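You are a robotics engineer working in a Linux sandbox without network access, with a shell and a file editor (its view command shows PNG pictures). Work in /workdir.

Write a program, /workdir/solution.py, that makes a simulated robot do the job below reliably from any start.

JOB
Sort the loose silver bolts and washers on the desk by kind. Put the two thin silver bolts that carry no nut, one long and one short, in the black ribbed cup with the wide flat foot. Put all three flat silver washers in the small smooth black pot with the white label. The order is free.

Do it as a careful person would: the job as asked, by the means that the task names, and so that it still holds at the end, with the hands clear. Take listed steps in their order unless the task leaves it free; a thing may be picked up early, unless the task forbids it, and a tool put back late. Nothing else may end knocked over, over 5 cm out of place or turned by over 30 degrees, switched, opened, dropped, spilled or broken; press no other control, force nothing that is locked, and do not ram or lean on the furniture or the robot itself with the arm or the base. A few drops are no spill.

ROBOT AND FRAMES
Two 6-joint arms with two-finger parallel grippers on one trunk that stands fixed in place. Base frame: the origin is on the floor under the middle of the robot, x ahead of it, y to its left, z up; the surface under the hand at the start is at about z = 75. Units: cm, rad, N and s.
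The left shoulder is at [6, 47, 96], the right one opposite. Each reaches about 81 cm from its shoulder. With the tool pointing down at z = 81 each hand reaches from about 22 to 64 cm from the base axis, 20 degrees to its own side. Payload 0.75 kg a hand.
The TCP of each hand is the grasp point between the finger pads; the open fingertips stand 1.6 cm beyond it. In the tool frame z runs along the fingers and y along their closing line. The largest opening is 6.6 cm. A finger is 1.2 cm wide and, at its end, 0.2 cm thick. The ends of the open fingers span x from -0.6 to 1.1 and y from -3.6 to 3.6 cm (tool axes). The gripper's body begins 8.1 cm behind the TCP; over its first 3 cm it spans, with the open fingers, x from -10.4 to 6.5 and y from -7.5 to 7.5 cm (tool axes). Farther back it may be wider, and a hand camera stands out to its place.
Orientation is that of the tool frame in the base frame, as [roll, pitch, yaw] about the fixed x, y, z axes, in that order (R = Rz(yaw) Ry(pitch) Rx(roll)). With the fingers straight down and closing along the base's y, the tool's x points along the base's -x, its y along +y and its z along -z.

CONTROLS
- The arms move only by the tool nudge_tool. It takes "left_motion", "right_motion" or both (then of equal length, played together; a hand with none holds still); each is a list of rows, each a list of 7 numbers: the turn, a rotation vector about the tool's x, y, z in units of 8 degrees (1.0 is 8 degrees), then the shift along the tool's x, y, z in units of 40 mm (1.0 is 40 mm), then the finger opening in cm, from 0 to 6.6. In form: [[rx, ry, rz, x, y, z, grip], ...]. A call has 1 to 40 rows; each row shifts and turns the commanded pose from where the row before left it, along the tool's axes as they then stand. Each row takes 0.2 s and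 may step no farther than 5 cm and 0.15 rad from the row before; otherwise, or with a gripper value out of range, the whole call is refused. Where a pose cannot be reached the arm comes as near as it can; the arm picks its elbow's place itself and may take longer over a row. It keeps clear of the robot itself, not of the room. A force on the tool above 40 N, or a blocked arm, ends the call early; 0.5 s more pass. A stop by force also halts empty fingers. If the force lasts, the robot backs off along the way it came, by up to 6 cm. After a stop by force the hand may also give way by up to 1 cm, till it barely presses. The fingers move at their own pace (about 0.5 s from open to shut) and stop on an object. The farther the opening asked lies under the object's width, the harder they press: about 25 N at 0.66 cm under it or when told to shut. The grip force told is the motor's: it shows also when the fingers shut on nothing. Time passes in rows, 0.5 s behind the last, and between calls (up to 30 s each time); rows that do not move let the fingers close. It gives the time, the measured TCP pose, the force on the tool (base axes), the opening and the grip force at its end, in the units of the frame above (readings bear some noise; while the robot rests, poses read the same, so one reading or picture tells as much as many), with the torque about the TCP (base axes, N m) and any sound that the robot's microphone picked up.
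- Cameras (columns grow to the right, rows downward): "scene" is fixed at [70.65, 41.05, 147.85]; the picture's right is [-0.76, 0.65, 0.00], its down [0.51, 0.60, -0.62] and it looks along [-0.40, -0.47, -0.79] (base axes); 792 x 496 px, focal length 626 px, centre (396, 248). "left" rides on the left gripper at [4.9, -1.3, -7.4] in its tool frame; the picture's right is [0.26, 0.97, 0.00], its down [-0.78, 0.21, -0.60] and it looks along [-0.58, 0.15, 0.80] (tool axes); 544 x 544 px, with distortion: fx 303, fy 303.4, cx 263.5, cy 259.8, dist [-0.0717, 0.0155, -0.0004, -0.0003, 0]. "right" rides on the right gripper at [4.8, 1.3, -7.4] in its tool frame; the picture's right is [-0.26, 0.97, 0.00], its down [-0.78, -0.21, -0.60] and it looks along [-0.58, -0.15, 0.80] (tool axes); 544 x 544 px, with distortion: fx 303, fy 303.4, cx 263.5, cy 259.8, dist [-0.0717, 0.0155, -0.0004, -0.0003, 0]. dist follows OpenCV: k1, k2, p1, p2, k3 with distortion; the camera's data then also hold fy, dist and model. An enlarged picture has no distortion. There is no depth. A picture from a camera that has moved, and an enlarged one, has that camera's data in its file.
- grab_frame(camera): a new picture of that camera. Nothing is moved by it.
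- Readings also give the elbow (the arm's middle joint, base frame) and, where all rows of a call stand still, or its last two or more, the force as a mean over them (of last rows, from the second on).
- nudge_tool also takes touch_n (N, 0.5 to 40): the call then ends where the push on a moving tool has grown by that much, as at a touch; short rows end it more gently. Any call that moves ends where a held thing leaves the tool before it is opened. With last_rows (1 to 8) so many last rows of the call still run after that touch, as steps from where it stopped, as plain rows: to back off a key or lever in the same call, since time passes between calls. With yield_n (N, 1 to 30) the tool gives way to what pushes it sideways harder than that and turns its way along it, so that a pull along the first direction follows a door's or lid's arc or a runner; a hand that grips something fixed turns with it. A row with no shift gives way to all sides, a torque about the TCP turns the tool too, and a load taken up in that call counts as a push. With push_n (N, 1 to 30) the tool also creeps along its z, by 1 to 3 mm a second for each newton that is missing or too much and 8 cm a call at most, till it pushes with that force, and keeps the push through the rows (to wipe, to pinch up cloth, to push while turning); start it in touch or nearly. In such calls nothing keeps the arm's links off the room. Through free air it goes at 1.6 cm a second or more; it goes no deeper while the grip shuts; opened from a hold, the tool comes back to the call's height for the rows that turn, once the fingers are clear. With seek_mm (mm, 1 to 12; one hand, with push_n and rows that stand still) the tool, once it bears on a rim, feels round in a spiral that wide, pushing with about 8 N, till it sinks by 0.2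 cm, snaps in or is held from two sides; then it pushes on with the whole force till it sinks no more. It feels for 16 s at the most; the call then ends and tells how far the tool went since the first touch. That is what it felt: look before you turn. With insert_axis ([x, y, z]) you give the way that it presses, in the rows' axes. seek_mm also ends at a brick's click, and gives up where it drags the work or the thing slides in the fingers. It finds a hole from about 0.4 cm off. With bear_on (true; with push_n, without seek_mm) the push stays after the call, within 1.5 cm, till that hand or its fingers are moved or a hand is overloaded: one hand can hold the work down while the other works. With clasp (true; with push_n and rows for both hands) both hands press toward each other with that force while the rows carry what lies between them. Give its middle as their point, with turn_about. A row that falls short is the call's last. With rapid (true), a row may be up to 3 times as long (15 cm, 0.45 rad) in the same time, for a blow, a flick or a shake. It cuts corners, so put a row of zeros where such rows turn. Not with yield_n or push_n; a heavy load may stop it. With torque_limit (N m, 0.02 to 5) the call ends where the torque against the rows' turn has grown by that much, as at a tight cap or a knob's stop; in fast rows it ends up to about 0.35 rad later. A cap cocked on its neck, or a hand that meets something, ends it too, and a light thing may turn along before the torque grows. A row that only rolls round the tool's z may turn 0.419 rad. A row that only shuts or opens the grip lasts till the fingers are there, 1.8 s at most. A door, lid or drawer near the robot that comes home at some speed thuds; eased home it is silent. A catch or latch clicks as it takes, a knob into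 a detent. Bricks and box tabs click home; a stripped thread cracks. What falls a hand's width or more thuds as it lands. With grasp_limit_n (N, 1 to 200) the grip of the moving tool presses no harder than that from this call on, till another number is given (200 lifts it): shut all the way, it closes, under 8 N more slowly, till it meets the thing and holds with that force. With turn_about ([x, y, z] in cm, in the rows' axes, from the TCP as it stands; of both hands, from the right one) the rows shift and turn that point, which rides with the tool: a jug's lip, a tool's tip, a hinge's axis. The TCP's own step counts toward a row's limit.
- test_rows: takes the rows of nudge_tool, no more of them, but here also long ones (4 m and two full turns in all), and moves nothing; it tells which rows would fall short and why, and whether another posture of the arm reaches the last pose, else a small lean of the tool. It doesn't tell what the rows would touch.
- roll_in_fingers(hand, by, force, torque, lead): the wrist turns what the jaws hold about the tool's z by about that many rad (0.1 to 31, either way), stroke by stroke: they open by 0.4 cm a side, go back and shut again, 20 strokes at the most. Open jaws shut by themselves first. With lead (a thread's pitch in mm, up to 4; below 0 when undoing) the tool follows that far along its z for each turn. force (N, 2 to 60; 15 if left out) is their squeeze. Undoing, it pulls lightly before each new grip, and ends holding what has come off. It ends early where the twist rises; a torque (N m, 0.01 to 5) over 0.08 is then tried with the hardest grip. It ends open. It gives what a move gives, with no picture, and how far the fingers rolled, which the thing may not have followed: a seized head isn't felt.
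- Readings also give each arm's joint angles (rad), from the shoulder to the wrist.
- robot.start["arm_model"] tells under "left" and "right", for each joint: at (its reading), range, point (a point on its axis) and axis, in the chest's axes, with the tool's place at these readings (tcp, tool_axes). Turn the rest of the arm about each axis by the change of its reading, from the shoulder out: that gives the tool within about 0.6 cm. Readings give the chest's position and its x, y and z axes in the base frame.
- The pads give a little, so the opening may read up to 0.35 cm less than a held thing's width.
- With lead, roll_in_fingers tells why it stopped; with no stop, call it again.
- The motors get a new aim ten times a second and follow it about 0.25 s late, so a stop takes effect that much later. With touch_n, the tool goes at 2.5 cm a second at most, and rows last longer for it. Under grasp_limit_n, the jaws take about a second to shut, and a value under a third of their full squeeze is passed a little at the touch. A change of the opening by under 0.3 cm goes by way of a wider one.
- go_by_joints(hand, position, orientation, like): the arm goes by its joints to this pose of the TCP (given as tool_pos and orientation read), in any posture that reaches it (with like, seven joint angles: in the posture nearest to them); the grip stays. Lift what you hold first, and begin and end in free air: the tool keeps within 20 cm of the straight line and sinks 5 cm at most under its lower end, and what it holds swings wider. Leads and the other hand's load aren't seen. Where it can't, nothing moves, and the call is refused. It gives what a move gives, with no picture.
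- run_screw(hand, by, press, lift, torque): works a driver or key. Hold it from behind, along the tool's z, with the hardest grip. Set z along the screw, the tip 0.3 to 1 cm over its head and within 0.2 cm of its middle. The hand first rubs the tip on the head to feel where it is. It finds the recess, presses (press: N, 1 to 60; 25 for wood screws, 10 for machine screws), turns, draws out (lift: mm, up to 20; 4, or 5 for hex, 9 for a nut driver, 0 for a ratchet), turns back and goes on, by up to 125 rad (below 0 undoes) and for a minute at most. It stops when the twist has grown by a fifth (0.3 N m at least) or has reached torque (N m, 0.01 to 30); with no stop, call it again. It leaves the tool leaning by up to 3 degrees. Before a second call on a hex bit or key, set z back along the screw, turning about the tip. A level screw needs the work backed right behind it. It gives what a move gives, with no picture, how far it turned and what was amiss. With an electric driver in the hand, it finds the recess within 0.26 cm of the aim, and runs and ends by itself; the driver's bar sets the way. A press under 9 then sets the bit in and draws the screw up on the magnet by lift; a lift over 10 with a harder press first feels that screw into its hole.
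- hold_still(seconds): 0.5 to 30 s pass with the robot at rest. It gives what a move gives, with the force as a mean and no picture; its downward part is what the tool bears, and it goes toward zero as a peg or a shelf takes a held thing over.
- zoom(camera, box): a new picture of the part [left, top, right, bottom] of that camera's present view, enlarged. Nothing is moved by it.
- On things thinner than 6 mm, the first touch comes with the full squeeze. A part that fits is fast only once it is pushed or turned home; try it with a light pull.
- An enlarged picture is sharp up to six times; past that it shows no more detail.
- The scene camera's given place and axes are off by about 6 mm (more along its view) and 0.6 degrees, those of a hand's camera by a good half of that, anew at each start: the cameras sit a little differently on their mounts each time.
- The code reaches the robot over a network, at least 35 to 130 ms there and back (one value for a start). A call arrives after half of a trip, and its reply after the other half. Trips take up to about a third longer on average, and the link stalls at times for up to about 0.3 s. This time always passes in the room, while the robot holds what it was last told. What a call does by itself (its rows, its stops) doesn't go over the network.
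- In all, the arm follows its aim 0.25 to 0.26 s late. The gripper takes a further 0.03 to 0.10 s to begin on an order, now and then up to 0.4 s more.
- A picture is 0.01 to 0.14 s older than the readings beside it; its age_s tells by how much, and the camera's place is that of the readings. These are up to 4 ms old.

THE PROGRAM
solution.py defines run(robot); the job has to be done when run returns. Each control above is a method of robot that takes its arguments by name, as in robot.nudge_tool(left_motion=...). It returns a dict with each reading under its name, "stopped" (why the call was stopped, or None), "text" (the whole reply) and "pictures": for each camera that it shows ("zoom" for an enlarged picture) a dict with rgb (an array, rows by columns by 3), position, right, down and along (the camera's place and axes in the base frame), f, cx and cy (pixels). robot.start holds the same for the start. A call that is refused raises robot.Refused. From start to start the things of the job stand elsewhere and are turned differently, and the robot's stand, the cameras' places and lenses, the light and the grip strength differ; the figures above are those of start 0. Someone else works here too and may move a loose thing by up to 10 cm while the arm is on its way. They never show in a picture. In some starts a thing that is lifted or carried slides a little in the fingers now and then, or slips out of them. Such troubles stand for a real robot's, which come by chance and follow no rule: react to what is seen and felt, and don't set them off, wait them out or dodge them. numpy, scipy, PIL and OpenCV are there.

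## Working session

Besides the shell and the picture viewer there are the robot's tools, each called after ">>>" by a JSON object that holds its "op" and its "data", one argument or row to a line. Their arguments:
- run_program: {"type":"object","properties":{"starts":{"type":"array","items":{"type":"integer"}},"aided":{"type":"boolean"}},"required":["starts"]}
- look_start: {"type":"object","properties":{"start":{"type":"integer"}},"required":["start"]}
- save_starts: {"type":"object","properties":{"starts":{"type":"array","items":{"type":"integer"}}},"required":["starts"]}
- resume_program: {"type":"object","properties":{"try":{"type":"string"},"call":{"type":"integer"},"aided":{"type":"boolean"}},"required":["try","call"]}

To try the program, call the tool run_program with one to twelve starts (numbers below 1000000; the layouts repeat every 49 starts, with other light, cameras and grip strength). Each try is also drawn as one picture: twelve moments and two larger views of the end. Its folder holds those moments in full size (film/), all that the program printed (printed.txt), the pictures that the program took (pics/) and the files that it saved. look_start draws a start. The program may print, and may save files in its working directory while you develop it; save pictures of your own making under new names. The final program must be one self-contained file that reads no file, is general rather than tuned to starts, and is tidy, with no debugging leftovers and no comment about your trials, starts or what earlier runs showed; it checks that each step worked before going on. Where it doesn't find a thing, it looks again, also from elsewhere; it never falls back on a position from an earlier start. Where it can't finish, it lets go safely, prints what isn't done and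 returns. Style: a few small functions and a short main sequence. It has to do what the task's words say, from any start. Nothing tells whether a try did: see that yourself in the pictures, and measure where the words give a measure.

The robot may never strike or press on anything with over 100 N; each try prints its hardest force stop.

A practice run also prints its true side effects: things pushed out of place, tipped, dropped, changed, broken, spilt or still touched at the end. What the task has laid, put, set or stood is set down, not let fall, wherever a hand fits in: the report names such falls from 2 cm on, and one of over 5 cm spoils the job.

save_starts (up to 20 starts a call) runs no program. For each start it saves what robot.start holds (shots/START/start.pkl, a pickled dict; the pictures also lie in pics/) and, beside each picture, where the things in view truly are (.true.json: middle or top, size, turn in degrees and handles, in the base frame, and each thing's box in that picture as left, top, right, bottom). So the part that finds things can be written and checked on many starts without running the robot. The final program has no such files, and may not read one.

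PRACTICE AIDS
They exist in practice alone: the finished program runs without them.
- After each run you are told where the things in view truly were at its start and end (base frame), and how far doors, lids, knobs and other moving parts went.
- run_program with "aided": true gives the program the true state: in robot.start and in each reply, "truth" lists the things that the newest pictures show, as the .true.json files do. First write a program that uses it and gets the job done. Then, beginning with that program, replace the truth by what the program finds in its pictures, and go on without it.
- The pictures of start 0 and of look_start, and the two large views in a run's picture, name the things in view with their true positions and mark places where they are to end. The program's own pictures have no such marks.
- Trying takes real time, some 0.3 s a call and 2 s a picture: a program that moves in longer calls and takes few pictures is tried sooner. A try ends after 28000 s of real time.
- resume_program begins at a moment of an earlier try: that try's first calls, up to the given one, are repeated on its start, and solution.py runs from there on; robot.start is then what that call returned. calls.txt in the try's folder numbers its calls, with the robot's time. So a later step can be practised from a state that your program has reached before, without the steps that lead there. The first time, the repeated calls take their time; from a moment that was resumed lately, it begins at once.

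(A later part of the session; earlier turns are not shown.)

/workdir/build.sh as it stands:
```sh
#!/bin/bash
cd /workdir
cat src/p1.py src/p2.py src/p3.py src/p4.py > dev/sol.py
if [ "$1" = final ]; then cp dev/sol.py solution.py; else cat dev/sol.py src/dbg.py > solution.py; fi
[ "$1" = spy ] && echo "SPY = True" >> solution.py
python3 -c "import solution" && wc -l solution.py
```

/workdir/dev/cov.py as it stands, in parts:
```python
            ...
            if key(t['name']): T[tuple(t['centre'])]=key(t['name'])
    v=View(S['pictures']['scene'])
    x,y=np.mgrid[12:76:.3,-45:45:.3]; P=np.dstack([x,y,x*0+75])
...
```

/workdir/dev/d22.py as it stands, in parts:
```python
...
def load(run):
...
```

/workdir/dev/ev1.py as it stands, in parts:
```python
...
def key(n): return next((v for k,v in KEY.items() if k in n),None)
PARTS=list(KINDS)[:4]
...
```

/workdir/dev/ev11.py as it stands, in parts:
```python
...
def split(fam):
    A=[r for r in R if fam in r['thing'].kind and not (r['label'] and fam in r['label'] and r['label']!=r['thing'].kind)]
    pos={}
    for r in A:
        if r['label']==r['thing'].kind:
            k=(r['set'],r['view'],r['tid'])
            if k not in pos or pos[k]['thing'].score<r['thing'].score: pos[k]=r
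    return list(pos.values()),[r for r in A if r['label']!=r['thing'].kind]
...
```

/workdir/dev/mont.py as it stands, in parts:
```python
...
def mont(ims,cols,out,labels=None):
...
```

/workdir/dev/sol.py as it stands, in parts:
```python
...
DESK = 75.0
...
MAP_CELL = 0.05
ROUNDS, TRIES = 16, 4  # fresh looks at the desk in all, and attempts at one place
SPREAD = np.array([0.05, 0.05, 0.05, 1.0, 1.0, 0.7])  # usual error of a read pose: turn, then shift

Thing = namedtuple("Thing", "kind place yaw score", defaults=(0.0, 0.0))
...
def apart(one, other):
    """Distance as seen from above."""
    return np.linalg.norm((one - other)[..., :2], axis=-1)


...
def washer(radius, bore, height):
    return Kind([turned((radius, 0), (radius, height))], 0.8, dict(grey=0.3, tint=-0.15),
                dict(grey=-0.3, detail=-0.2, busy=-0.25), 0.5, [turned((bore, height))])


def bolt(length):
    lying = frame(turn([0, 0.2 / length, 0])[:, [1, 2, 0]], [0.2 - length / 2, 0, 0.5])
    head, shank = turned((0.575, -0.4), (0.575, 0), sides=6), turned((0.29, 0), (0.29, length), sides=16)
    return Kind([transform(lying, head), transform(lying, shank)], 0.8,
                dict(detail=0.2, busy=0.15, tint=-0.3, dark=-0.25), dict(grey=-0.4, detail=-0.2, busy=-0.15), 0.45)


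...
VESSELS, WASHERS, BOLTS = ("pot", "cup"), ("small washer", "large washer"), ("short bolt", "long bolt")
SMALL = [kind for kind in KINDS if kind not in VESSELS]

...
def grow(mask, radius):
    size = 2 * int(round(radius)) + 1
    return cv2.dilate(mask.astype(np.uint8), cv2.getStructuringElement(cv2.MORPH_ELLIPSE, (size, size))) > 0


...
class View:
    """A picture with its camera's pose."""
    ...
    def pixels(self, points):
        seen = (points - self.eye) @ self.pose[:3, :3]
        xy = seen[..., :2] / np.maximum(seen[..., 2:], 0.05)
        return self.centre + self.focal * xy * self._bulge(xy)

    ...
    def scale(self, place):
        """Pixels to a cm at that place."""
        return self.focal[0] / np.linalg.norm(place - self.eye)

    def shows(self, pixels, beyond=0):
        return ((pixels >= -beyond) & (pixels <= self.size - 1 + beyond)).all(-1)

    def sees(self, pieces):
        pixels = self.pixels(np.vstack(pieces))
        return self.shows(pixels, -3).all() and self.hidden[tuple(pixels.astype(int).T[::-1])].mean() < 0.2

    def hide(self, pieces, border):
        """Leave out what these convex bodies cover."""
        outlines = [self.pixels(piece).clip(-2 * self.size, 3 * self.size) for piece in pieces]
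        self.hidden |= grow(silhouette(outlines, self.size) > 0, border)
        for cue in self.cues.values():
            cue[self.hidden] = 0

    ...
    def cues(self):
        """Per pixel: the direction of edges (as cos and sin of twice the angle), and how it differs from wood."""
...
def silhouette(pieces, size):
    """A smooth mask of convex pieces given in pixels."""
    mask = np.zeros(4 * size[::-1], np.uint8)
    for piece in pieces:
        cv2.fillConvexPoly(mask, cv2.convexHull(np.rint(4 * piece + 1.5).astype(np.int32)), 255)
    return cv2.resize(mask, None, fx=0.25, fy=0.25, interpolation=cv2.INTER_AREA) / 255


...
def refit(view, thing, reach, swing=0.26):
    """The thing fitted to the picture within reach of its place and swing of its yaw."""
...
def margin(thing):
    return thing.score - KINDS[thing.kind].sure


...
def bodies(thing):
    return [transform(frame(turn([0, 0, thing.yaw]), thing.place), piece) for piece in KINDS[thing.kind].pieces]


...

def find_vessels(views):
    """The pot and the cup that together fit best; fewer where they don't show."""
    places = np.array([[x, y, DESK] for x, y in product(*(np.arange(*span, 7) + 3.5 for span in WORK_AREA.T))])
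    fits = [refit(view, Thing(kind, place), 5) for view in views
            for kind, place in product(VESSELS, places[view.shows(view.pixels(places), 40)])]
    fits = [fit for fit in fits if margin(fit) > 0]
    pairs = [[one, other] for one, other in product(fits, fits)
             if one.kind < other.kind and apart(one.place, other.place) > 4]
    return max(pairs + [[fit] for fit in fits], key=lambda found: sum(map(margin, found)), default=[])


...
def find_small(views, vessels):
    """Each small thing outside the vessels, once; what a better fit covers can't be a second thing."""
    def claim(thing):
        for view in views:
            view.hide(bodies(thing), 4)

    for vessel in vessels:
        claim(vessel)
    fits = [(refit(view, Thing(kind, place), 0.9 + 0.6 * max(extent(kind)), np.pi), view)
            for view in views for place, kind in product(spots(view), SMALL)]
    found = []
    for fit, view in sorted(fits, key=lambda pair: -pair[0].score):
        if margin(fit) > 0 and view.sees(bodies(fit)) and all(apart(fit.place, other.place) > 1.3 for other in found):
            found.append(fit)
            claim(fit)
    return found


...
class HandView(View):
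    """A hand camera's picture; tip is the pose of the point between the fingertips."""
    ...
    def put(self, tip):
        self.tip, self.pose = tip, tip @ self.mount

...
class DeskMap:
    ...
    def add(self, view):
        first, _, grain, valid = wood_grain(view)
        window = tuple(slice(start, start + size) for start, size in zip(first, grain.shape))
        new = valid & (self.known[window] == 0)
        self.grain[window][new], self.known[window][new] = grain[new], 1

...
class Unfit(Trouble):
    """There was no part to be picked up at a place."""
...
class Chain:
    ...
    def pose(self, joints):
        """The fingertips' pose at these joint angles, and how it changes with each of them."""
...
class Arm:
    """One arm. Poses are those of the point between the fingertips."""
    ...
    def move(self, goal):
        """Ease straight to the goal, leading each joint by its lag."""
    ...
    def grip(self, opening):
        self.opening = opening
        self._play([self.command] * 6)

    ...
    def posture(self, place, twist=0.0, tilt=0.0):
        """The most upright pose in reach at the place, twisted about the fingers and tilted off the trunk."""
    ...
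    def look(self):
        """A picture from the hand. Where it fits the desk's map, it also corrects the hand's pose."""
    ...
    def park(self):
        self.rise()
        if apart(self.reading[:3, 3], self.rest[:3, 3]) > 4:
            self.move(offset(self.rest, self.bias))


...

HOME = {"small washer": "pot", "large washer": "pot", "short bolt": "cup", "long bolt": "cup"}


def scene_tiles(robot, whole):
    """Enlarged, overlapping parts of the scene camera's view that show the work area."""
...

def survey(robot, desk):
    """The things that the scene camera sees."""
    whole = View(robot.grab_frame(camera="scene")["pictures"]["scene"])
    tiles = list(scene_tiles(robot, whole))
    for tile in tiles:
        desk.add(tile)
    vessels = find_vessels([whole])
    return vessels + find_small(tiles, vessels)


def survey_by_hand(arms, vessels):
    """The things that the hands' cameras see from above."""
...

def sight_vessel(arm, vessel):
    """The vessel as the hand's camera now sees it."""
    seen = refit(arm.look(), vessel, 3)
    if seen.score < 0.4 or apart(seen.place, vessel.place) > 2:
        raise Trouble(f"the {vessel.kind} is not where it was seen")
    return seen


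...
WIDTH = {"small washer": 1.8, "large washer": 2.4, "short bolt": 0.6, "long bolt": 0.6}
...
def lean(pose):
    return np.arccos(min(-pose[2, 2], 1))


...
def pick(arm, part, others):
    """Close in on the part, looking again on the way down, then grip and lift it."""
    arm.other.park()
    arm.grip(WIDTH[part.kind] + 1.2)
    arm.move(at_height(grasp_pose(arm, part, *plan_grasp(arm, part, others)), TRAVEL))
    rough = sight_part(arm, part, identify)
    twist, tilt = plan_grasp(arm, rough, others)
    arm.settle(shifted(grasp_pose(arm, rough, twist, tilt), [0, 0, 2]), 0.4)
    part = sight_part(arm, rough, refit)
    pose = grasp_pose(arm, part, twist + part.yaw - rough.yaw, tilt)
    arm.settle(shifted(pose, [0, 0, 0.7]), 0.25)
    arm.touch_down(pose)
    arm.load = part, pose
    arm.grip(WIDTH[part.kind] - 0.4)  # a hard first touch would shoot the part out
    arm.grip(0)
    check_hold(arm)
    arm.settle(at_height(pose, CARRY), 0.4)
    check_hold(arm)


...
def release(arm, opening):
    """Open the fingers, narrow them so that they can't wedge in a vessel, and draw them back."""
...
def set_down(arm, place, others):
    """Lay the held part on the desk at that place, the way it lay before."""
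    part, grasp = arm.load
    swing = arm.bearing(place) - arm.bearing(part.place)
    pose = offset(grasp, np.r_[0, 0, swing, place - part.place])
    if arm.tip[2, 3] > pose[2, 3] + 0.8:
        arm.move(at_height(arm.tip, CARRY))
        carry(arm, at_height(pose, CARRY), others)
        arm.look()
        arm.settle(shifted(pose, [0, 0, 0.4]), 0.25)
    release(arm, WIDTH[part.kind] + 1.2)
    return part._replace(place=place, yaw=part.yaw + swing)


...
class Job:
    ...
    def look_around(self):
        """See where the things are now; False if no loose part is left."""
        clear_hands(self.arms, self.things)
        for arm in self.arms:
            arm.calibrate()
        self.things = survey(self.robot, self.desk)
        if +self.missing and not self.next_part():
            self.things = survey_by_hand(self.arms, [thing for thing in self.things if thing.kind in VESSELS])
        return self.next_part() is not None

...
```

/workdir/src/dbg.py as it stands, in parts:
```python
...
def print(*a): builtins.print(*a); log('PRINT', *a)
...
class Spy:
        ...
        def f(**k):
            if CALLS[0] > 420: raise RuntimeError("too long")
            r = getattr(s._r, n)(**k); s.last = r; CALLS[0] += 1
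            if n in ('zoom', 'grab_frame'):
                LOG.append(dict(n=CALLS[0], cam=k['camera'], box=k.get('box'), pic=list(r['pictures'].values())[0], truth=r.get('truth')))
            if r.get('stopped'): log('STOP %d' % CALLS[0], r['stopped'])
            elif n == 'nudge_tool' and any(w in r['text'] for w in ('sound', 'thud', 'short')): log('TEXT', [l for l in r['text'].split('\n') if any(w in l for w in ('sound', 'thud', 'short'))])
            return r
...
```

```bash
cd /workdir && cat > dev/f22.py <<'E'
from d22 import *
R=pickle.load(open('dev/e22.pkl','rb'))
for r in R: r['f']=Thing(*r['f']); r['good']=not r['lab'].startswith('~'); r['m']=margin(r['f'])
if __name__=='__main__':
    for tag in 'shc':
        for cls in ('bolt','washer'):
            g=[r for r in R if r['tag']==tag and r['good'] and cls in r['lab']]
            print(tag,cls,len(g),'margin',np.percentile([r['m'] for r in g],[0,5,25,50]),'trail',np.percentile([r['trail'] for r in g],[50,75,90,95,100]))
    bad=[r for r in R if not r['good']]
    from collections import defaultdict
    B=defaultdict(list)
    for r in bad: B[r['lab']].append(r)
    for k,v in B.items(): print(k,len(v),' '.join('%s%s%.2f/%.1f'%(r['tag'],r['f'].kind.split()[1][0].upper(),r['m'],r['trail']) for r in sorted(v,key=lambda r:-r['m']) if r['trail']<2.5)[:260])
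    show=sorted([r for r in R if r['good']],key=lambda r:-r['trail'])[:22]+sorted([r for r in bad if r['trail']<2.5 and 'yellow' not in r['lab'] and 'big' not in r['lab']],key=lambda r:-r['m'])[:33]
    mont([r['im'] for r in show],11,'dev/a.png',['%s%.2f %.1f'%(r['tag'],r['m'],r['trail']) for r in show])
E
python3 dev/f22.py
```

```text
s bolt 51 margin [-0.04  0.09  0.22  0.26] trail [ 0.64  0.87  1.1   1.25 37.68]
s washer 68 margin [0.09 0.23 0.33 0.36] trail [ 0.28  0.32  0.39  0.43 35.04]
h bolt 65 margin [0.01 0.09 0.19 0.25] trail [0.7  0.85 1.06 1.26 2.69]
h washer 81 margin [-0.07  0.06  0.2   0.28] trail [ 0.31  0.37  0.49  0.61 28.03]
c bolt 58 margin [0.08 0.11 0.16 0.19] trail [0.58 0.71 0.82 0.85 1.72]
c washer 55 margin [-0.09  0.03  0.16  0.26] trail [ 0.3   0.38  0.43  0.45 63.49]
~long six-millimetre bolt 7 sB0.24/0.5 sB0.24/0.5 cB0.13/0.9 cB0.13/0.9
~short five-millimetre bolt 21 sB0.27/0.7 sB0.25/0.6 sB0.25/0.6 hB0.25/0.5 hB0.24/0.8 hB0.24/0.8 hB0.24/0.6 sB0.23/0.7 sB0.18/0.6 sB0.18/0.6 sB0.18/0.4 sB0.18/0.4 sB0.18/0.5 sB0.18/0.5 sB0.17/0.6 sB0.17/0.6 sB0.13/1.1 sB0.13/1.1 sB0.13/0.6 sB0.13/0.6 hB-0.11/0.6
~vented controller lid 15 
~ribbed end cap 31 hB-0.04/0.3 hB-0.04/0.3 hB-0.05/0.3 hB-0.05/0.3 hB-0.05/0.2 hB-0.05/0.2 hB-0.06/0.2 hB-0.06/0.2 hB-0.07/0.4 hB-0.07/0.1 hB-0.07/0.2 hB-0.09/0.1 hB-0.09/0.2 hB-0.10/0.2 hB-0.10/0.3 hB-0.10/0.2 sB-0.10/0.2 sB-0.10/0.2 hB-0.10/0.2 hB-0.10/0.2 hB-0.11/0.1 hB-0.11/
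~yellow bolt 43 cB0.10/2.5 cB0.04/2.0 cB0.03/2.4 hB0.02/1.7 cB0.02/0.5 cB0.02/0.5 hB-0.01/0.5 hB-0.02/0.6 sB-0.02/0.6 hB-0.03/0.5 hB-0.04/1.8 hB-0.06/1.0 cB-0.06/2.1 hB-0.06/2.0 hB-0.06/2.1 hB-0.07/1.5 hB-0.08/2.2 sB-0.08/0.5 sB-0.08/0.5 hB-0.09/0.5 hB-0.09/0.5 cB-0.09/1.3 hB
~big silver bolt 64 hB0.40/1.8 cB0.35/2.4 hB0.35/2.3 cB0.34/2.4 hB0.22/2.2 hB0.18/2.2 hB0.17/2.1 sB0.08/2.3 sB0.08/2.3 sB0.08/2.3 sB0.08/2.3 cB0.06/1.9 cB0.05/1.7 cB0.05/0.9 cB0.05/2.2 cB0.03/1.7 sB0.03/2.1 sB0.02/2.0 sB0.01/1.9 cB0.01/2.3 cB0.01/1.9 cB0.01/2.1 sB0.01/1.8 hW-0.00
~medium spanner 105 cB0.13/0.7 cB0.09/1.9 cB0.09/0.7 cW0.04/1.1 cW0.04/1.1 cB0.02/0.3 cW-0.02/1.8 hB-0.05/2.1
~cross screwdriver 30 cB0.16/0.5 cB0.12/0.8
~small black pot 13 
~green circuit board 5 
~six-millimetre washer 15 sB-0.09/0.5 hB-0.09/0.7 hB-0.09/0.7 sB-0.10/0.5 sB-0.10/0.5 hB-0.11/0.6 hB-0.11/0.6 sB-0.12/0.5 sB-0.12/0.5 sB-0.12/0.5 sB-0.12/0.5
~controller power button 11 hB-0.08/0.6 hB-0.10/0.5 sB-0.11/0.3
~six-millimetre nut 4 sB0.11/0.2 sW0.08/0.4 hW0.02/0.1
~soldering iron 1 
~medium eight-millimetre bolt 7 sB0.07/2.0 sB0.07/2.0 sB0.06/1.6 sB0.06/1.6 sB0.03/1.6 sB-0.11/1.1
~black controller box cord 1 sB0.05/0.3
~eight-millimetre washer 2 
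~short six-millimetre bolt 3 
~black controller box 2 hB-0.10/0.2
```

View /workdir/dev/a.png

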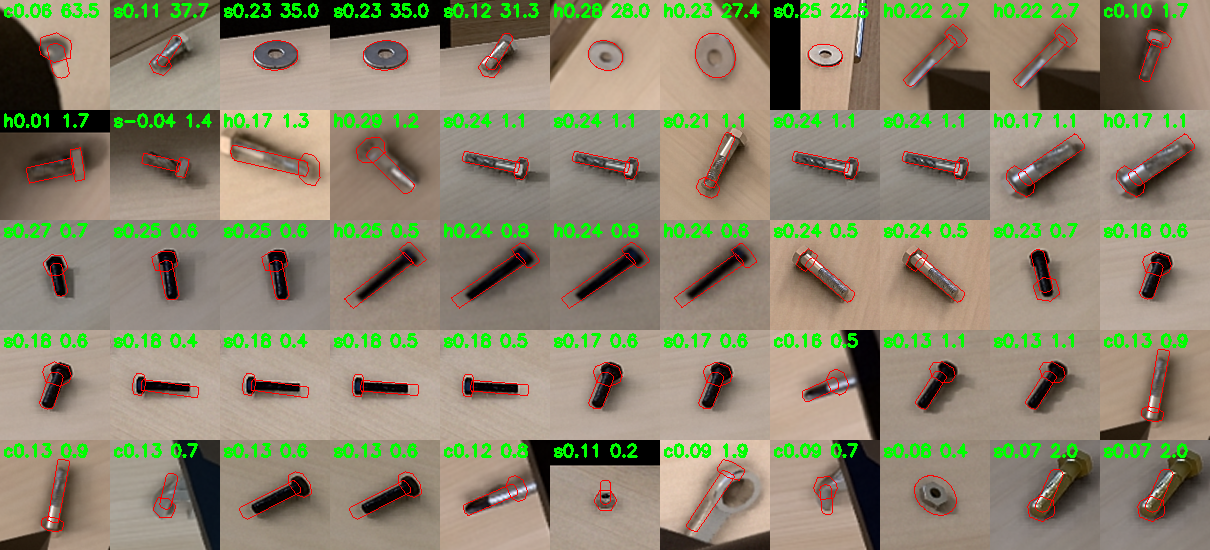

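```bash
cd /workdir && cat > dev/g22.py <<'E'
from f22 import *
from collections import defaultdict
def joint(r,tags='sh'):
    o=[x[2] for x in r['oth'] if x[0] in tags and x[4]<0.6 and x[3]>8]
    return (np.mean(o) if o else np.nan),len(o)
for tag in 'h':
    for cls in ('bolt','washer'):
        g=[joint(r) for r in R if r['tag']==tag and r['good'] and cls in r['lab']]
        print(tag,cls,np.nanpercentile([x[0] for x in g],[0,5,25,50]),np.percentile([x[1] for x in g],[0,5,25,50]))
B=defaultdict(list)
for r in R:
    if not r['good']: B[r['lab']].append(r)
for tag in 'sh':
  print(tag)
  for k,v in B.items():
    s=' '.join(dict.fromkeys('%s%.2f/%.0f/%.2f(%d)'%(r['f'].kind.split()[1][0].upper(),r['m'],r['trail'],*joint(r)) for r in sorted(v,key=lambda r:-r['m']) if r['tag']==tag))[:170]
    if s: print(k,s)
print('decoy margin for true parts')
for tag in 'shc':
  for cls in ('bolt','washer'):
    g=[r for r in R if r['tag']==tag and r['good'] and cls in r['lab']]
    print(tag,cls,np.percentile([max(margin(Thing(*x)) for x in r['fits'][4:]) for r in g],[50,90,100]),np.percentile([max(x[3] for x in r['fits'][4:])-r['f'].score for r in g],[50,90,100]))
for k in ('~yellow bolt','~big silver bolt'):
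    print(k,' '.join('%s%.2f/%.1f/%.2f'%(r['tag'],r['f'].score,r['trail'],max(x[3] for x in r['fits'][4:])) for r in sorted(B[k],key=lambda r:-r['m'])[:25]))
D=load('runs/022_start165'); print([(t['name'],t['centre'],t['size']) for t in D['T'] if not key(t['name'])])
E
python3 dev/g22.py
```

```text
h bolt [0.39 0.53 0.66 0.71] [1.  1.2 3.  4. ]
h washer [0.39 0.65 0.78 0.84] [1. 2. 2. 3.]
s
~long six-millimetre bolt B0.24/0/0.67(2) B-0.05/49/0.10(2) B-0.07/27/nan(0) B-0.12/45/-0.25(1)
~short five-millimetre bolt B0.27/1/nan(0) B0.25/1/0.64(1) B0.23/1/nan(0) B0.18/1/0.62(1) B0.18/0/0.67(2) B0.17/1/0.63(1) B0.13/1/nan(0)
~vented controller lid B-0.09/41/0.13(1)
~ribbed end cap B-0.10/0/0.11(2) B-0.10/0/0.18(3) B-0.11/0/0.27(2) B-0.12/0/0.26(2) B-0.12/0/0.30(1)
~yellow bolt B-0.02/1/0.15(4) B-0.08/0/0.31(2) B-0.09/2/0.06(1) B-0.09/2/0.05(1) B-0.09/0/0.27(2) B-0.11/0/0.30(2) B-0.11/0/0.22(2) B-0.11/1/0.20(1)
~big silver bolt B0.14/3/0.02(2) B0.12/6/0.02(1) B0.12/3/nan(0) B0.09/4/0.09(2) B0.08/2/0.07(2) B0.07/3/nan(0) B0.03/2/0.02(1) B0.02/2/nan(0) B0.01/2/nan(0) B0.01/2/0.46(2) B-0.01/3/nan(0
~medium spanner W0.03/19/0.26(4) B0.02/14/0.24(5) B-0.03/11/0.17(3) B-0.04/15/0.39(1) B-0.04/12/0.27(4) B-0.04/11/0.22(2) B-0.05/15/0.34(2) B-0.05/14/0.36(1) B-0.07/14/0.30(3) B-0.08/12/
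~cross screwdriver B0.02/20/nan(0) B-0.05/21/nan(0) B-0.06/16/nan(0) B-0.07/15/nan(0) B-0.11/11/0.31(1)
~six-millimetre washer B-0.09/25/0.07(5) B-0.09/1/0.26(2) B-0.10/1/0.30(2) B-0.11/29/0.18(2) B-0.12/1/0.26(2) B-0.12/62/0.05(2) B-0.12/0/0.30(2)
~controller power button B-0.10/11/nan(0) B-0.11/28/0.15(1) B-0.11/16/0.06(1) B-0.11/0/0.03(1) B-0.12/41/0.09(2)
~six-millimetre nut B0.11/0/0.47(1) W0.08/0/nan(0) B-0.08/10/nan(0)
~medium eight-millimetre bolt B0.07/2/nan(0) B0.06/2/0.47(1) B0.03/2/0.50(1) B-0.07/4/nan(0) B-0.11/1/0.34(1)
~black controller box cord B0.05/0/nan(0)
~eight-millimetre washer B-0.06/25/0.09(5)
~short six-millimetre bolt B-0.09/7/0.34(3) B-0.11/57/0.34(3) B-0.12/24/nan(0)
h
~short five-millimetre bolt B0.25/1/0.63(2) B0.24/1/0.58(1) B0.24/1/0.59(1) B0.24/1/0.63(2) B-0.11/1/0.13(1)
~vented controller lid B0.02/7/-0.13(3) B0.01/17/nan(0) B-0.01/19/nan(0) B-0.03/13/-0.15(3) B-0.04/19/0.03(4) B-0.05/11/0.02(3) B-0.06/14/0.19(2) B-0.07/13/-0.18(2) B-0.07/13/-0.08(4) B-0.08/19
~ribbed end cap B-0.03/4/0.27(2) B-0.04/0/0.25(2) B-0.04/0/0.35(2) B-0.05/0/0.37(2) B-0.05/0/0.25(2) B-0.05/0/0.23(2) B-0.05/0/0.20(3) B-0.06/0/0.23(2) B-0.06/0/0.26(1) B-0.07/0/0.25(3) 
~yellow bolt B0.02/2/-0.05(2) B-0.01/1/0.29(1) B-0.02/1/0.31(1) B-0.03/1/0.17(3) B-0.04/2/0.05(3) B-0.06/1/0.07(1) B-0.06/2/0.15(1) B-0.06/2/0.19(1) B-0.07/2/-0.05(1) B-0.08/2/0.22(2)
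~big silver bolt B0.40/2/0.01(2) B0.39/3/0.02(2) B0.36/3/0.02(2) B0.35/2/0.07(1) B0.22/2/0.16(2) B0.21/3/nan(0) B0.20/3/-0.09(1) B0.18/2/-0.08(1) B0.17/2/0.19(1) B0.13/4/-0.13(1) B0.10/3/
~medium spanner B0.15/11/0.09(2) B0.11/7/0.28(5) B0.10/11/0.27(2) B0.10/7/0.31(5) B0.04/6/0.30(1) W0.04/12/0.33(4) W0.03/12/0.19(4) B0.03/17/0.30(1) B0.02/11/0.28(1) B0.02/9/0.08(4) B0.0
~cross screwdriver B0.14/11/nan(0) B0.13/11/0.35(1) B0.08/11/nan(0) B0.07/11/-0.07(1) B0.05/18/nan(0) B0.04/17/nan(0) B0.02/19/nan(0) B0.00/17/0.16(1) B-0.01/11/0.45(1)
~small black pot B-0.05/4/0.01(2) B-0.06/3/nan(0) B-0.08/14/0.24(3) B-0.08/4/nan(0)
~six-millimetre washer B-0.09/1/nan(0) B-0.11/1/0.25(1)
~controller power button B-0.08/1/0.27(1) B-0.10/0/0.14(1) B-0.12/14/nan(0)
~six-millimetre nut W0.02/0/0.42(1)
~soldering iron B-0.06/11/nan(0)
~black controller box B-0.10/21/0.09(1) B-0.10/0/0.23(3)
decoy margin for true parts
s bolt [-0.24 -0.14 -0.08] [-0.43 -0.19 -0.12]
s washer [0.05 0.14 0.21] [-0.31 -0.23 -0.16]
h bolt [-0.2  -0.04  0.1 ] [-0.37 -0.17  0.05]
h washer [0.09 0.15 0.2 ] [-0.21 -0.09  0.12]
c bolt [-0.13 -0.01  0.09] [-0.24 -0.06  0.06]
c washer [0.03 0.08 0.11] [-0.21 -0.07  0.16]
~yellow bolt c0.55/2.5/0.98 c0.49/2.0/0.98 c0.48/2.4/0.95 h0.47/1.7/0.97 c0.47/0.5/0.24 c0.47/0.5/0.24 h0.44/0.5/0.26 h0.43/0.6/0.34 s0.43/0.6/0.85 h0.42/0.5/0.30 h0.41/1.8/0.99 h0.39/1.0/0.93 c0.39/2.1/0.96 h0.39/2.0/0.93 h0.39/2.1/0.92 h0.38/1.5/0.99 h0.37/2.2/0.86 s0.37/0.5/0.31 s0.37/0.5/0.31 h0.36/0.5/0.33 h0.36/0.5/0.62 c0.36/1.3/0.85 h0.36/1.7/0.93 s0.36/1.6/0.96 h0.36/0.6/0.36
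~big silver bolt h0.85/1.8/0.89 h0.84/2.7/0.79 h0.81/2.8/0.88 c0.80/2.4/0.69 h0.80/2.3/0.86 c0.79/2.4/0.69 h0.67/2.2/0.78 h0.66/3.1/0.58 c0.65/4.1/0.94 h0.65/3.1/0.72 h0.63/2.2/0.67 h0.62/2.1/0.72 s0.59/2.7/0.80 s0.59/2.7/0.80 c0.58/2.8/0.78 c0.58/2.8/0.78 h0.58/4.4/0.56 s0.57/6.4/0.82 s0.57/2.8/0.82 s0.57/2.8/0.82 h0.55/3.2/0.74 h0.55/3.2/0.74 s0.54/3.6/0.88 s0.54/3.6/0.73 h0.53/3.0/0.71Traceback (most recent call last):
  File "/workdir/dev/g22.py", line 25, in <module>
    D=load('runs/022_start165'); print([(t['name'],t['centre'],t['size']) for t in D['T'] if not key(t['name'])])
                                                               ~^^^^^^^^
KeyError: 'size'
```

```bash
cd /workdir && cat dev/cov.py | head -30; cat > dev/cov2.py <<'E'
from d22 import *
class Rb: pass
rb=Rb(); rb.start=pickle.load(open('shots/147/start.pkl','rb'))
arms=[Arm(rb,s,None) for s in ('left','right')]
G=np.array([[x,y,DESK] for x,y in product(range(19,70,1),range(-38,39,1))],float)
ring=np.array([[2.2*np.cos(a),2.2*np.sin(a),0.3] for a in np.arange(8)*np.pi/4]+[[0,0,0]])
def cover(x,y,h=13):
    c=np.zeros(len(G),int)
    for arm in arms:
        v=HandView(rb.start['pictures'][arm.side],arm.posture(np.array([x,y*arm.outward,DESK+h])),arm.mount,6.5) if not hasattr(arm,'v') else arm.v
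        arm.v=v; v.put(arm.posture(np.array([x,y*arm.outward,DESK+h])))
        P=v.pixels(G[:,None]+ring); ok=v.shows(P); Pi=P.clip(0,543).astype(int)
        ok&=~v.hidden[Pi[...,1],Pi[...,0]]
        ok&=((G[:,None]+ring-v.eye)@v.pose[:3,2])>0
        c+=ok.all(1)&(303/np.linalg.norm(G-v.eye,axis=1)>9.3)
    return c
def show(c):
    M=c.reshape(51,77)
    for r,x in zip(M[::2],range(19,70,2)): print(x,''.join('.123456789'[min(k,9)] for k in r))
if __name__=='__main__':
    show(sum(cover(*p) for p in ((26, 26), (42, 28), (56, 24), (54, 8), (42, 0), (27, 4))))
    C={p:cover(*p) for p in product(range(21,60,3),range(-2,46,4)) if lean(arms[0].posture(np.array([*p,DESK+13])))<0.45 and np.hypot(p[0]-6,p[1]-47)>22}
    w=np.where((G[:,0]<60)&(abs(G[:,1])<30),1,0.3)
    val=lambda c:(w*np.array([0,1,1.4,1.5])[np.minimum(c,3)]).sum()
    for n in (7,8):
        S=[]
        for it in range(n*5):
            if len(S)==n: S.pop(0)
            base=sum([C[p] for p in S],np.zeros(len(G),int)); S.append(max(C,key=lambda p:val(base+C[p])))
        print(sorted(S)); show(sum(C[p] for p in S))
E
OMP_NUM_THREADS=1 python3 dev/cov2.py
```

```text
from ev1 import *
import json
ims=[]
for s in range(20):
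    S=pickle.load(open(f'shots/{s}/start.pkl','rb')); T={}
    for c in('scene','left','right'):
        d=json.load(open(f'shots/{s}/pics/000_{c}.true.json'))
        for t in (d if isinstance(d,list) else d['things']):
            if key(t['name']): T[tuple(t['centre'])]=key(t['name'])
    v=View(S['pictures']['scene'])
    x,y=np.mgrid[12:76:.3,-45:45:.3]; P=np.dstack([x,y,x*0+75])
    im=cv2.remap(v.rgb[...,::-1].astype(np.uint8),v.pixels(P).astype(np.float32),None,1)
    line=[]
    for p,k in sorted(T.items(),key=lambda a:a[1][-3:]):
        cv2.circle(im,(int((p[1]+45)/.3),int((p[0]-12)/.3)),8,(0,0,255) if 'bolt' in k else (255,0,0) if 'washer' in k else (0,255,255))
        if 'post' in k: continue
        l=[np.degrees(np.arcsin(np.clip((np.hypot(p[0]-6,p[1]-sy)-56.5)/21.6,0,1))) for sy in(47,-47)]
        line.append('%s %d/%d%s'%(''.join(w[0] for w in k.split()),*l,'' if v.shows(v.pixels(np.array(p)),-10) else ' OUT'))
    print(s,', '.join(line)); ims.append(im)
mont(ims,5,'dev/a.png',list(range(20)))
19 ...............111111111111.......122222221........11111111111...............
21 ............11111111111...........112222211...........11111111111............
23 .........1111111111.............1111122211111.............1111111111.........
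25 .....1111111111111............11111112221111111............1111111111111.....
27 ..11111111111111111..........1111122222222211111...........1111111111111111..
29 111111111111111111111...111222222222222222222222221111..111111111111111111111
31 11111111111111111111111222222222222222222222222223222211111111111111111111111
33 11111111111111111111111344444322222222222222222344444322211111111111111111111
35 11111111....11111111234444444433322222222222333444443444311111111.....1111111
37 111111......12222222222344544333322111111122333344434332222222221......111111
39 1112211111111122222222223333333322222..12222233333333322222222211111111122111
41 22221111111111122222111111111233222212221122223311112211111222211111111112222
43 2221111111111112211111...1111122223222222222222211111..1111122111111111111222
45 11111111111111111.........11122222222222222221122111........11111111111111111
47 11111111111111111.......11122322222222222222332322211.......11111111111111111
49 1111.11111111111111..11111112333333332223333333333111111..11111111111111..111
51 1......111111111111221222233443333334444433333334433222122111111111111.......
53 .......12222222222222222233344454444444444444334433322222222222222222........
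55 11111111222222222222222222233444544332222344443443222222222222222222211111111
57 11111111222222222222212111112333332222222222333332111221122222222222211111111
59 11111111222222222222111111111223322112222122232221111111132222222222211111111
61 11111111222222111111211111111222221122222212222221111111221111122222221111111
63 1111111..111111111122211111111111122222222221111111111122221111111111.1111111
65 1111.......1111111122222111111122222222222222211111112222221111111.......1111
67 11..........111111122222221111111222222222221111111122222221111111..........1
69 ...........1111111222222221....111112222211111....1222222222111111...........
[(21, 18), (21, 26), (30, 10), (30, 18), (42, 14), (51, 10), (51, 22)]
19 ........111111112211111111..11111.112222222...111..111111112211111111........
21 .....1111111112222211111122221112222122221222111122211111112222111111111.....
23 ...11111111122222222222222222333322222.12222233222222212222222221111111111...
25 11111111111222222222333333343222222212221122222234333333322222222211111111111
27 11111111122222222333333334433333221111211112233333343333333322222222111111111
29 11111111222222333333333444333332221111.11112223333344433333333322222221111111
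31 1111111111122233333223333443322222232...1222222233444333222333322211211111111
33 11111111112222223333333333443333334433323443322334443333333333222222211111111
35 .1111111112222223333333333234555554434444445555543233333333342222222112111111
37 .11111.1111222233333333233334455444443434444455443333233333323222221111111111
39 ..1111.1111122222222333333322334433333233333343322333333322113222211111.11111
41 ........11111222122222333222222133333222333331222222333222222.22221111.......
43 ........11112211122222232222332112323322334221123222232222222112211111.......
45 ........11222211112223333333333311224444432123333333323322222111222211.......
47 ........11222122223333322333333444333323334334344333322333332221122211.......
49 .....1111133222222233322222333222223333333322222332222233333222222221111.....
51 ..11111111222222222111222222222222233322332222222222221111122222222211111111.
53 .1111111112222222122221112222222222222222222222222222112222122222222111111111
55 .1111111112222222222222112222222222221211222222222221122222223222222111111111
57 11111111112222212222222211222222222221.12222222222221222222222122222111111111
59 11111111...1111122222222222222222211222221122222222222222222221111...11111111
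61 111111........1122222222222321111222222222221111233122222222222........111111
63 1111..........1222222221111122211122222222211112211111222222222...........111
65 11............1222222211111112211111222221111122111111112222222.............1
67 ..............12222211111111..11111111.11111111..11111111222222..............
69 ..............1112211111......1111.........1111......1111111111..............
[(21, -2), (21, 26), (27, 30), (30, 14), (30, 22), (45, 14), (51, 10), (51, 22)]
19 ........111111122211111..111...2222233322222221...11...11112221111111........
21 .....1111112222233322233332233332223332333222223322223322223222222111111.....
23 ...11122222222222334432222333332223222222232222333322223343322222222222111...
25 12222222222222222333333344432222122222222222122223444333333321222222222222211
27 22222222222223222233344333333333222222222222232333333344333222232222222222222
29 22222222233333322224443333333342222222222222223333333334442222233333222222222
31 22222233322222333333444333333222111112222111122333333334433333322222333222222
33 22333333222223334443344443331112222222221222222113334444334444332222233333322
35 12332332222333333444443444322111223444443342221122244434444443333322223322322
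37 11122211222333333444444332222233334444564443433222223344444433333332221222212
39 ..122211222222223344322212333333332445665434333333321222344332222222211122211
41 ...111111211222223332222222333333222334433323333332222222333222222122111111..
43 ...111111111122222442222222244311111222122211133422222222342222222111111111..
45 ...11111.11113332222233333333322122232223322222333333333222223332111.111111..
47 ...1111...1112333323333333222244442222222223344432233333332333322111...111...
49 .....1111122223332223222222333222112222222212222332222223322333222221111.....
51 ..111111112222222222223222222222222211..122222222222222222222222222211111111.
53 .1111111112222222233232222222222222211211222222222222223233222222222111111111
55 .1111111112222223222222122222222222332222322222222222122222233222222111111111
57 11111111112222222222222212222222222223232222222222222222222223222222111111111
59 11111111..1112212222222223222222222233233222222222232222222222121111111111111
61 111111....111.1122222222233322222332222223332222233222222222222.111....111111
63 1111..........1222222221112233321122222222211223322211222222222...........111
65 11............1222222211111112211111222221111122111111112222222.............1
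67 ..............12222211111111..11111111.11111111..11111111222222..............
69 ..............1112211111......1111.........1111......1111111111..............
```

```bash
cd /workdir && cat > dev/cov3.py <<'E'
from cov2 import *
w=np.where((G[:,0]<62)&(abs(G[:,1])<30),1,0.3)
val=lambda c:(w*np.array([0,1,1.3,1.35])[np.minimum(c,3)]).sum()/w.sum()
from functools import lru_cache
cv=lru_cache(None)(cover)
res=[]
for xs in ((21,31,41,51),(21,32,43,54),(21,30,39,48),(21,36,51),(21,29,42,52)):
    for ys in ((8,24),(10,26),(10,20),(12,24),(14,26),(12,20),(8,20),(8,18,28),(6,16,26)):
        for h in (13,15):
            c=sum(cv(x,y,h) for x,y in product(xs,ys)); res.append((val(c),xs,ys,h,(c[w==1]==0).mean()))
res=[r for r in res if len(r[1])*len(r[2])<=9]
for r in sorted(res)[::-1][:8]: print(r)
r=max(res); show(sum(cv(x,y,r[3]) for x,y in product(r[1],r[2])))
E
OMP_NUM_THREADS=1 python3 dev/cov3.py
```

```text
(np.float64(1.2219329722410293), (21, 36, 51), (6, 16, 26), 15, np.float64(0.0))
(np.float64(1.2196750169262018), (21, 36, 51), (8, 18, 28), 13, np.float64(0.005124162396531336))
(np.float64(1.216828029790115), (21, 36, 51), (6, 16, 26), 13, np.float64(0.0035474970437524636))
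(np.float64(1.2164708869329723), (21, 36, 51), (8, 18, 28), 15, np.float64(0.0031533307055577452))
(np.float64(1.190824306025728), (21, 29, 42, 52), (10, 26), 15, np.float64(0.003941663381947182))
(np.float64(1.1890284360189574), (21, 29, 42, 52), (8, 24), 15, np.float64(0.0031533307055577452))
(np.float64(1.1883073798239676), (21, 32, 43, 54), (12, 24), 15, np.float64(0.013401655498620418))
(np.float64(1.1878605280974952), (21, 29, 42, 52), (10, 26), 13, np.float64(0.0043358297201418995))
19 ........1111111111211111111121111111111111111111211111111121111111111........
21 .....1111111111122211111111333332222222222222233332111111122211111111111.....
23 ..111111111111222222222112233333334434443444433333221112222222111111111111...
25 11111111111112222222222233343345555555654455554445333222222222221111111111111
27 11111111111222222222224444445455555566776555555453344442222222222211111111111
29 11111111122222222333344445554544456666566665444435554444333322222222111111111
31 11111111122133333333445455544456554354445435554444555454443333333122211111111
33 11111112212222233344444443323443333222212233333432234444544333222222121111111
35 12222222111222234444323222333333212211211221223333322233244443222221122222221
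37 22222221111233333443111233333321111112222111112233333221124433333311112222222
39 11111211222223333332122233333331122222222222213333333322113333332222211111111
41 11111112222222222233322222233333333222222233333333222222333222222222222111111
43 11111112222222222233333222223433444444434444443443222233333322222222222111111
45 11111111222222222234444445455555554444455445555545555444443322222222111111111
47 1111....223333333223345556655444445654445664443355665554333233333332211...111
49 22111111222333343334444445554444343344444334334445554544444333333322222111122
51 11111111133344433333433233433321222244444222212233443222444333344433111111111
53 11111112222233332221112223212111222222222222221121232221112223333322222111111
55 11111112222222222221111222222211122222222222211222222111112222222222222111111
57 11111122222222222222122222222222122222222222112222222222222222222222222211111
59 1111..222222222222222222222222233322222222233322222222223222222222222211..111
61 1.....112222222211222332222222233333322223333322222222333211112222222111....1
63 ......11122222111111133332222222233222222333222222223333211111112222111......
65 .........22211111111223322222222211222222211222222222333221111111122.........
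67 .........111111111111122222221....1111.1111....122222222111111111111.........
69 .............................................................................
```

```bash
cd /workdir && cp -r src src_021 && python3 - <<'E'
import re
def sub(f,a,b):
    s=open(f).read(); assert s.count(a)==1,(f,a,s.count(a)); open(f,'w').write(s.replace(a,b))
p='src/p1.py'
sub(p,'''ROUNDS, TRIES = 16, 4  # fresh looks at the desk in all, and attempts at one place
''','''ROUNDS, TRIES = 20, 4  # fresh looks at the desk in all, and attempts at one place
CLEAR = 0.18  # a find whose score has this margin is beyond doubt
''')
sub(p,"dict(grey=-0.3, detail=-0.2, busy=-0.25), 0.5, [turned","dict(grey=-0.3, detail=-0.2, busy=-0.25), 0.46, [turned")
sub(p,"dict(grey=-0.4, detail=-0.2, busy=-0.15), 0.45)","dict(grey=-0.4, detail=-0.2, busy=-0.15), 0.39)")
sub(p,'''    def hide(self, pieces, border):
        """Leave out what these convex bodies cover."""
        outlines = [self.pixels(piece).clip(-2 * self.size, 3 * self.size) for piece in pieces]
        self.hidden |= grow(silhouette(outlines, self.size) > 0, border)
''','''    def covered(self, pieces):
        """The pixels that these convex bodies cover."""
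        return silhouette([self.pixels(piece).clip(-2 * self.size, 3 * self.size) for piece in pieces], self.size) > 0

    def hide(self, pieces, border):
        self.hidden |= grow(self.covered(pieces), border)
''')
sub(p,'''def find_vessels(views):''','''def alone(view, thing):
    """Whether there is open desk all round the thing, so that it is no piece of something larger."""
    body = view.covered(bodies(thing))
    _, labels = cv2.connectedComponents(np.uint8(view.cues["busy"]) | body)
    far = cv2.distanceTransform(np.uint8(~body), cv2.DIST_L2, 3) > 2.5 * view.scale(thing.place)
    return not np.isin(labels[body], labels[far]).any()


def judge(views, thing):
    """The thing with its mean score in all views that show its place from near enough and not as black."""
    scores = [refit(view, thing, 0.3, 0).score - 0.1 * (thing.kind in HOME and not alone(view, thing))
              for view in views if view.sees(bodies(thing)) and view.scale(thing.place) > 8
              and view.cues["dark"][view.covered(bodies(thing))].mean() < 0.4]
    return thing._replace(score=np.mean(scores or [0]))


def find_vessels(views):''')
sub(p,'''    found = []
    for fit, view in sorted(fits''','''    fits = [(judge(views, fit), view) for fit, view in fits if margin(fit) > 0]
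    found = []
    for fit, view in sorted(fits''')
sub(p,'''SMALL = [kind''','''HOME = dict.fromkeys(WASHERS, "pot") | dict.fromkeys(BOLTS, "cup")
SMALL = [kind''')
p='src/p4.py'
sub(p,'''HOME = {"small washer": "pot", "large washer": "pot", "short bolt": "cup", "long bolt": "cup"}


''','')
s=open(p).read()
a=s.index('def survey(robot, desk):'); b=s.index('def sight_vessel(')
s=s[:a]+'''def tour(arms):
    """Views of the whole work area from the hands' cameras."""
    views = []
    for arm in arms:
        arm.grip(6.5)
        for x, y in product((21, 36, 51), (6, 16, 26)):
            arm.move(arm.posture(np.array([x, y * arm.outward, DESK + 14])))
            views.append(arm.look())
        arm.park()
    return views


def survey(robot, desk, hand_views):
    """The things that show to the scene camera and in the given views."""
    whole = View(robot.grab_frame(camera="scene")["pictures"]["scene"])
    tiles = list(scene_tiles(robot, whole))
    for tile in tiles:
        desk.add(tile)
    vessels = find_vessels([whole])
    if hand_views and len(vessels) < len(VESSELS):
        vessels = find_vessels(hand_views + [whole])
    return vessels + find_small(tiles + hand_views, vessels)


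def sight_part(view, part, fit):
    """The part as a hand's camera now sees it."""
    seen = fit(view, part, 0.8)
    if seen.score < 0.32 or apart(seen.place, part.place) > 1.4:
        raise Unfit(f"the {part.kind} is not where it was seen")
    return seen


def inspect(view, part, others):
    """The part from close by, where a doubtful find must prove to be a loose part."""
    seen = sight_part(view, part, identify)
    for thing in others:
        if thing.kind in VESSELS or thing.kind in HOME and margin(thing) > CLEAR:
            view.hide(bodies(thing), 10)
    if margin(part) < CLEAR and (seen.score < 0.39 or not alone(view, seen)):
        raise Unfit(f"what looked like a {part.kind} is something else")
    return seen


'''+s[b:]
open(p,'w').write(s)
sub(p,"rough = sight_part(arm, part, identify)","rough = inspect(arm.look(), part, others)")
sub(p,"part = sight_part(arm, rough, refit)","part = sight_part(arm.look(), rough, refit)")
sub(p,"    release(arm, WIDTH[part.kind] + 1.2)","    release(arm, np.clip(arm.width, WIDTH[part.kind], 4) + 1.2)")
sub(p,'''        self.things = survey(self.robot, self.desk)
''','''        self.things = survey(self.robot, self.desk, [])
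''')
sub(p,'''survey_by_hand(self.arms, [thing for thing in self.things if thing.kind in VESSELS])''','''survey(self.robot, self.desk, tour(self.arms))''')
E
./build.sh; cat > dev/h22.py <<'E'
from d22 import *
import sol
def work(run):
    D=load(run); out=[]
    for t in D['T']:
        k=key(t['name']) or ('short bolt' if 'five' in t['name'] else None)
        if k not in PARTS: continue
        for tag,V in (('s',D['tiles']),('h',D['hand']),('c',[v for v,c in D['close'] if apart(c.place,t['place'])<2])):
            for v in V:
                if v.shows(v.pixels(t['place'])) and v.scale(t['place'])>8:
                    f=refit(v,Thing(k,t['place']),1.5,np.pi)
                    if f.score>0.38 and v.sees(bodies(f)): out.append((t['name'],v.cues['dark'][v.covered(bodies(f))].mean()))
    return out
if __name__=='__main__':
    from multiprocessing import Pool
    cv2.setNumThreads(1)
    R=sum(Pool(2).map(work,sorted(glob.glob('runs/022_*')),1),[])
    for n in set(r[0] for r in R): print(n,np.percentile([r[1] for r in R if r[0]==n],[0,10,50,90,95,99,100]))
E
OMP_NUM_THREADS=1 python3 dev/h22.py
```

```text
1079 solution.py
long six-millimetre bolt [0.   0.   0.01 0.08 0.09 0.15 0.16]
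short six-millimetre bolt [0.   0.   0.02 0.08 0.09 0.14 0.19]
short five-millimetre bolt [0.44 0.52 0.62 0.66 0.68 0.69 0.7 ]
eight-millimetre washer [0.   0.   0.   0.08 0.09 0.22 0.29]
six-millimetre washer [0.   0.   0.   0.05 0.07 0.09 0.1 ]
```

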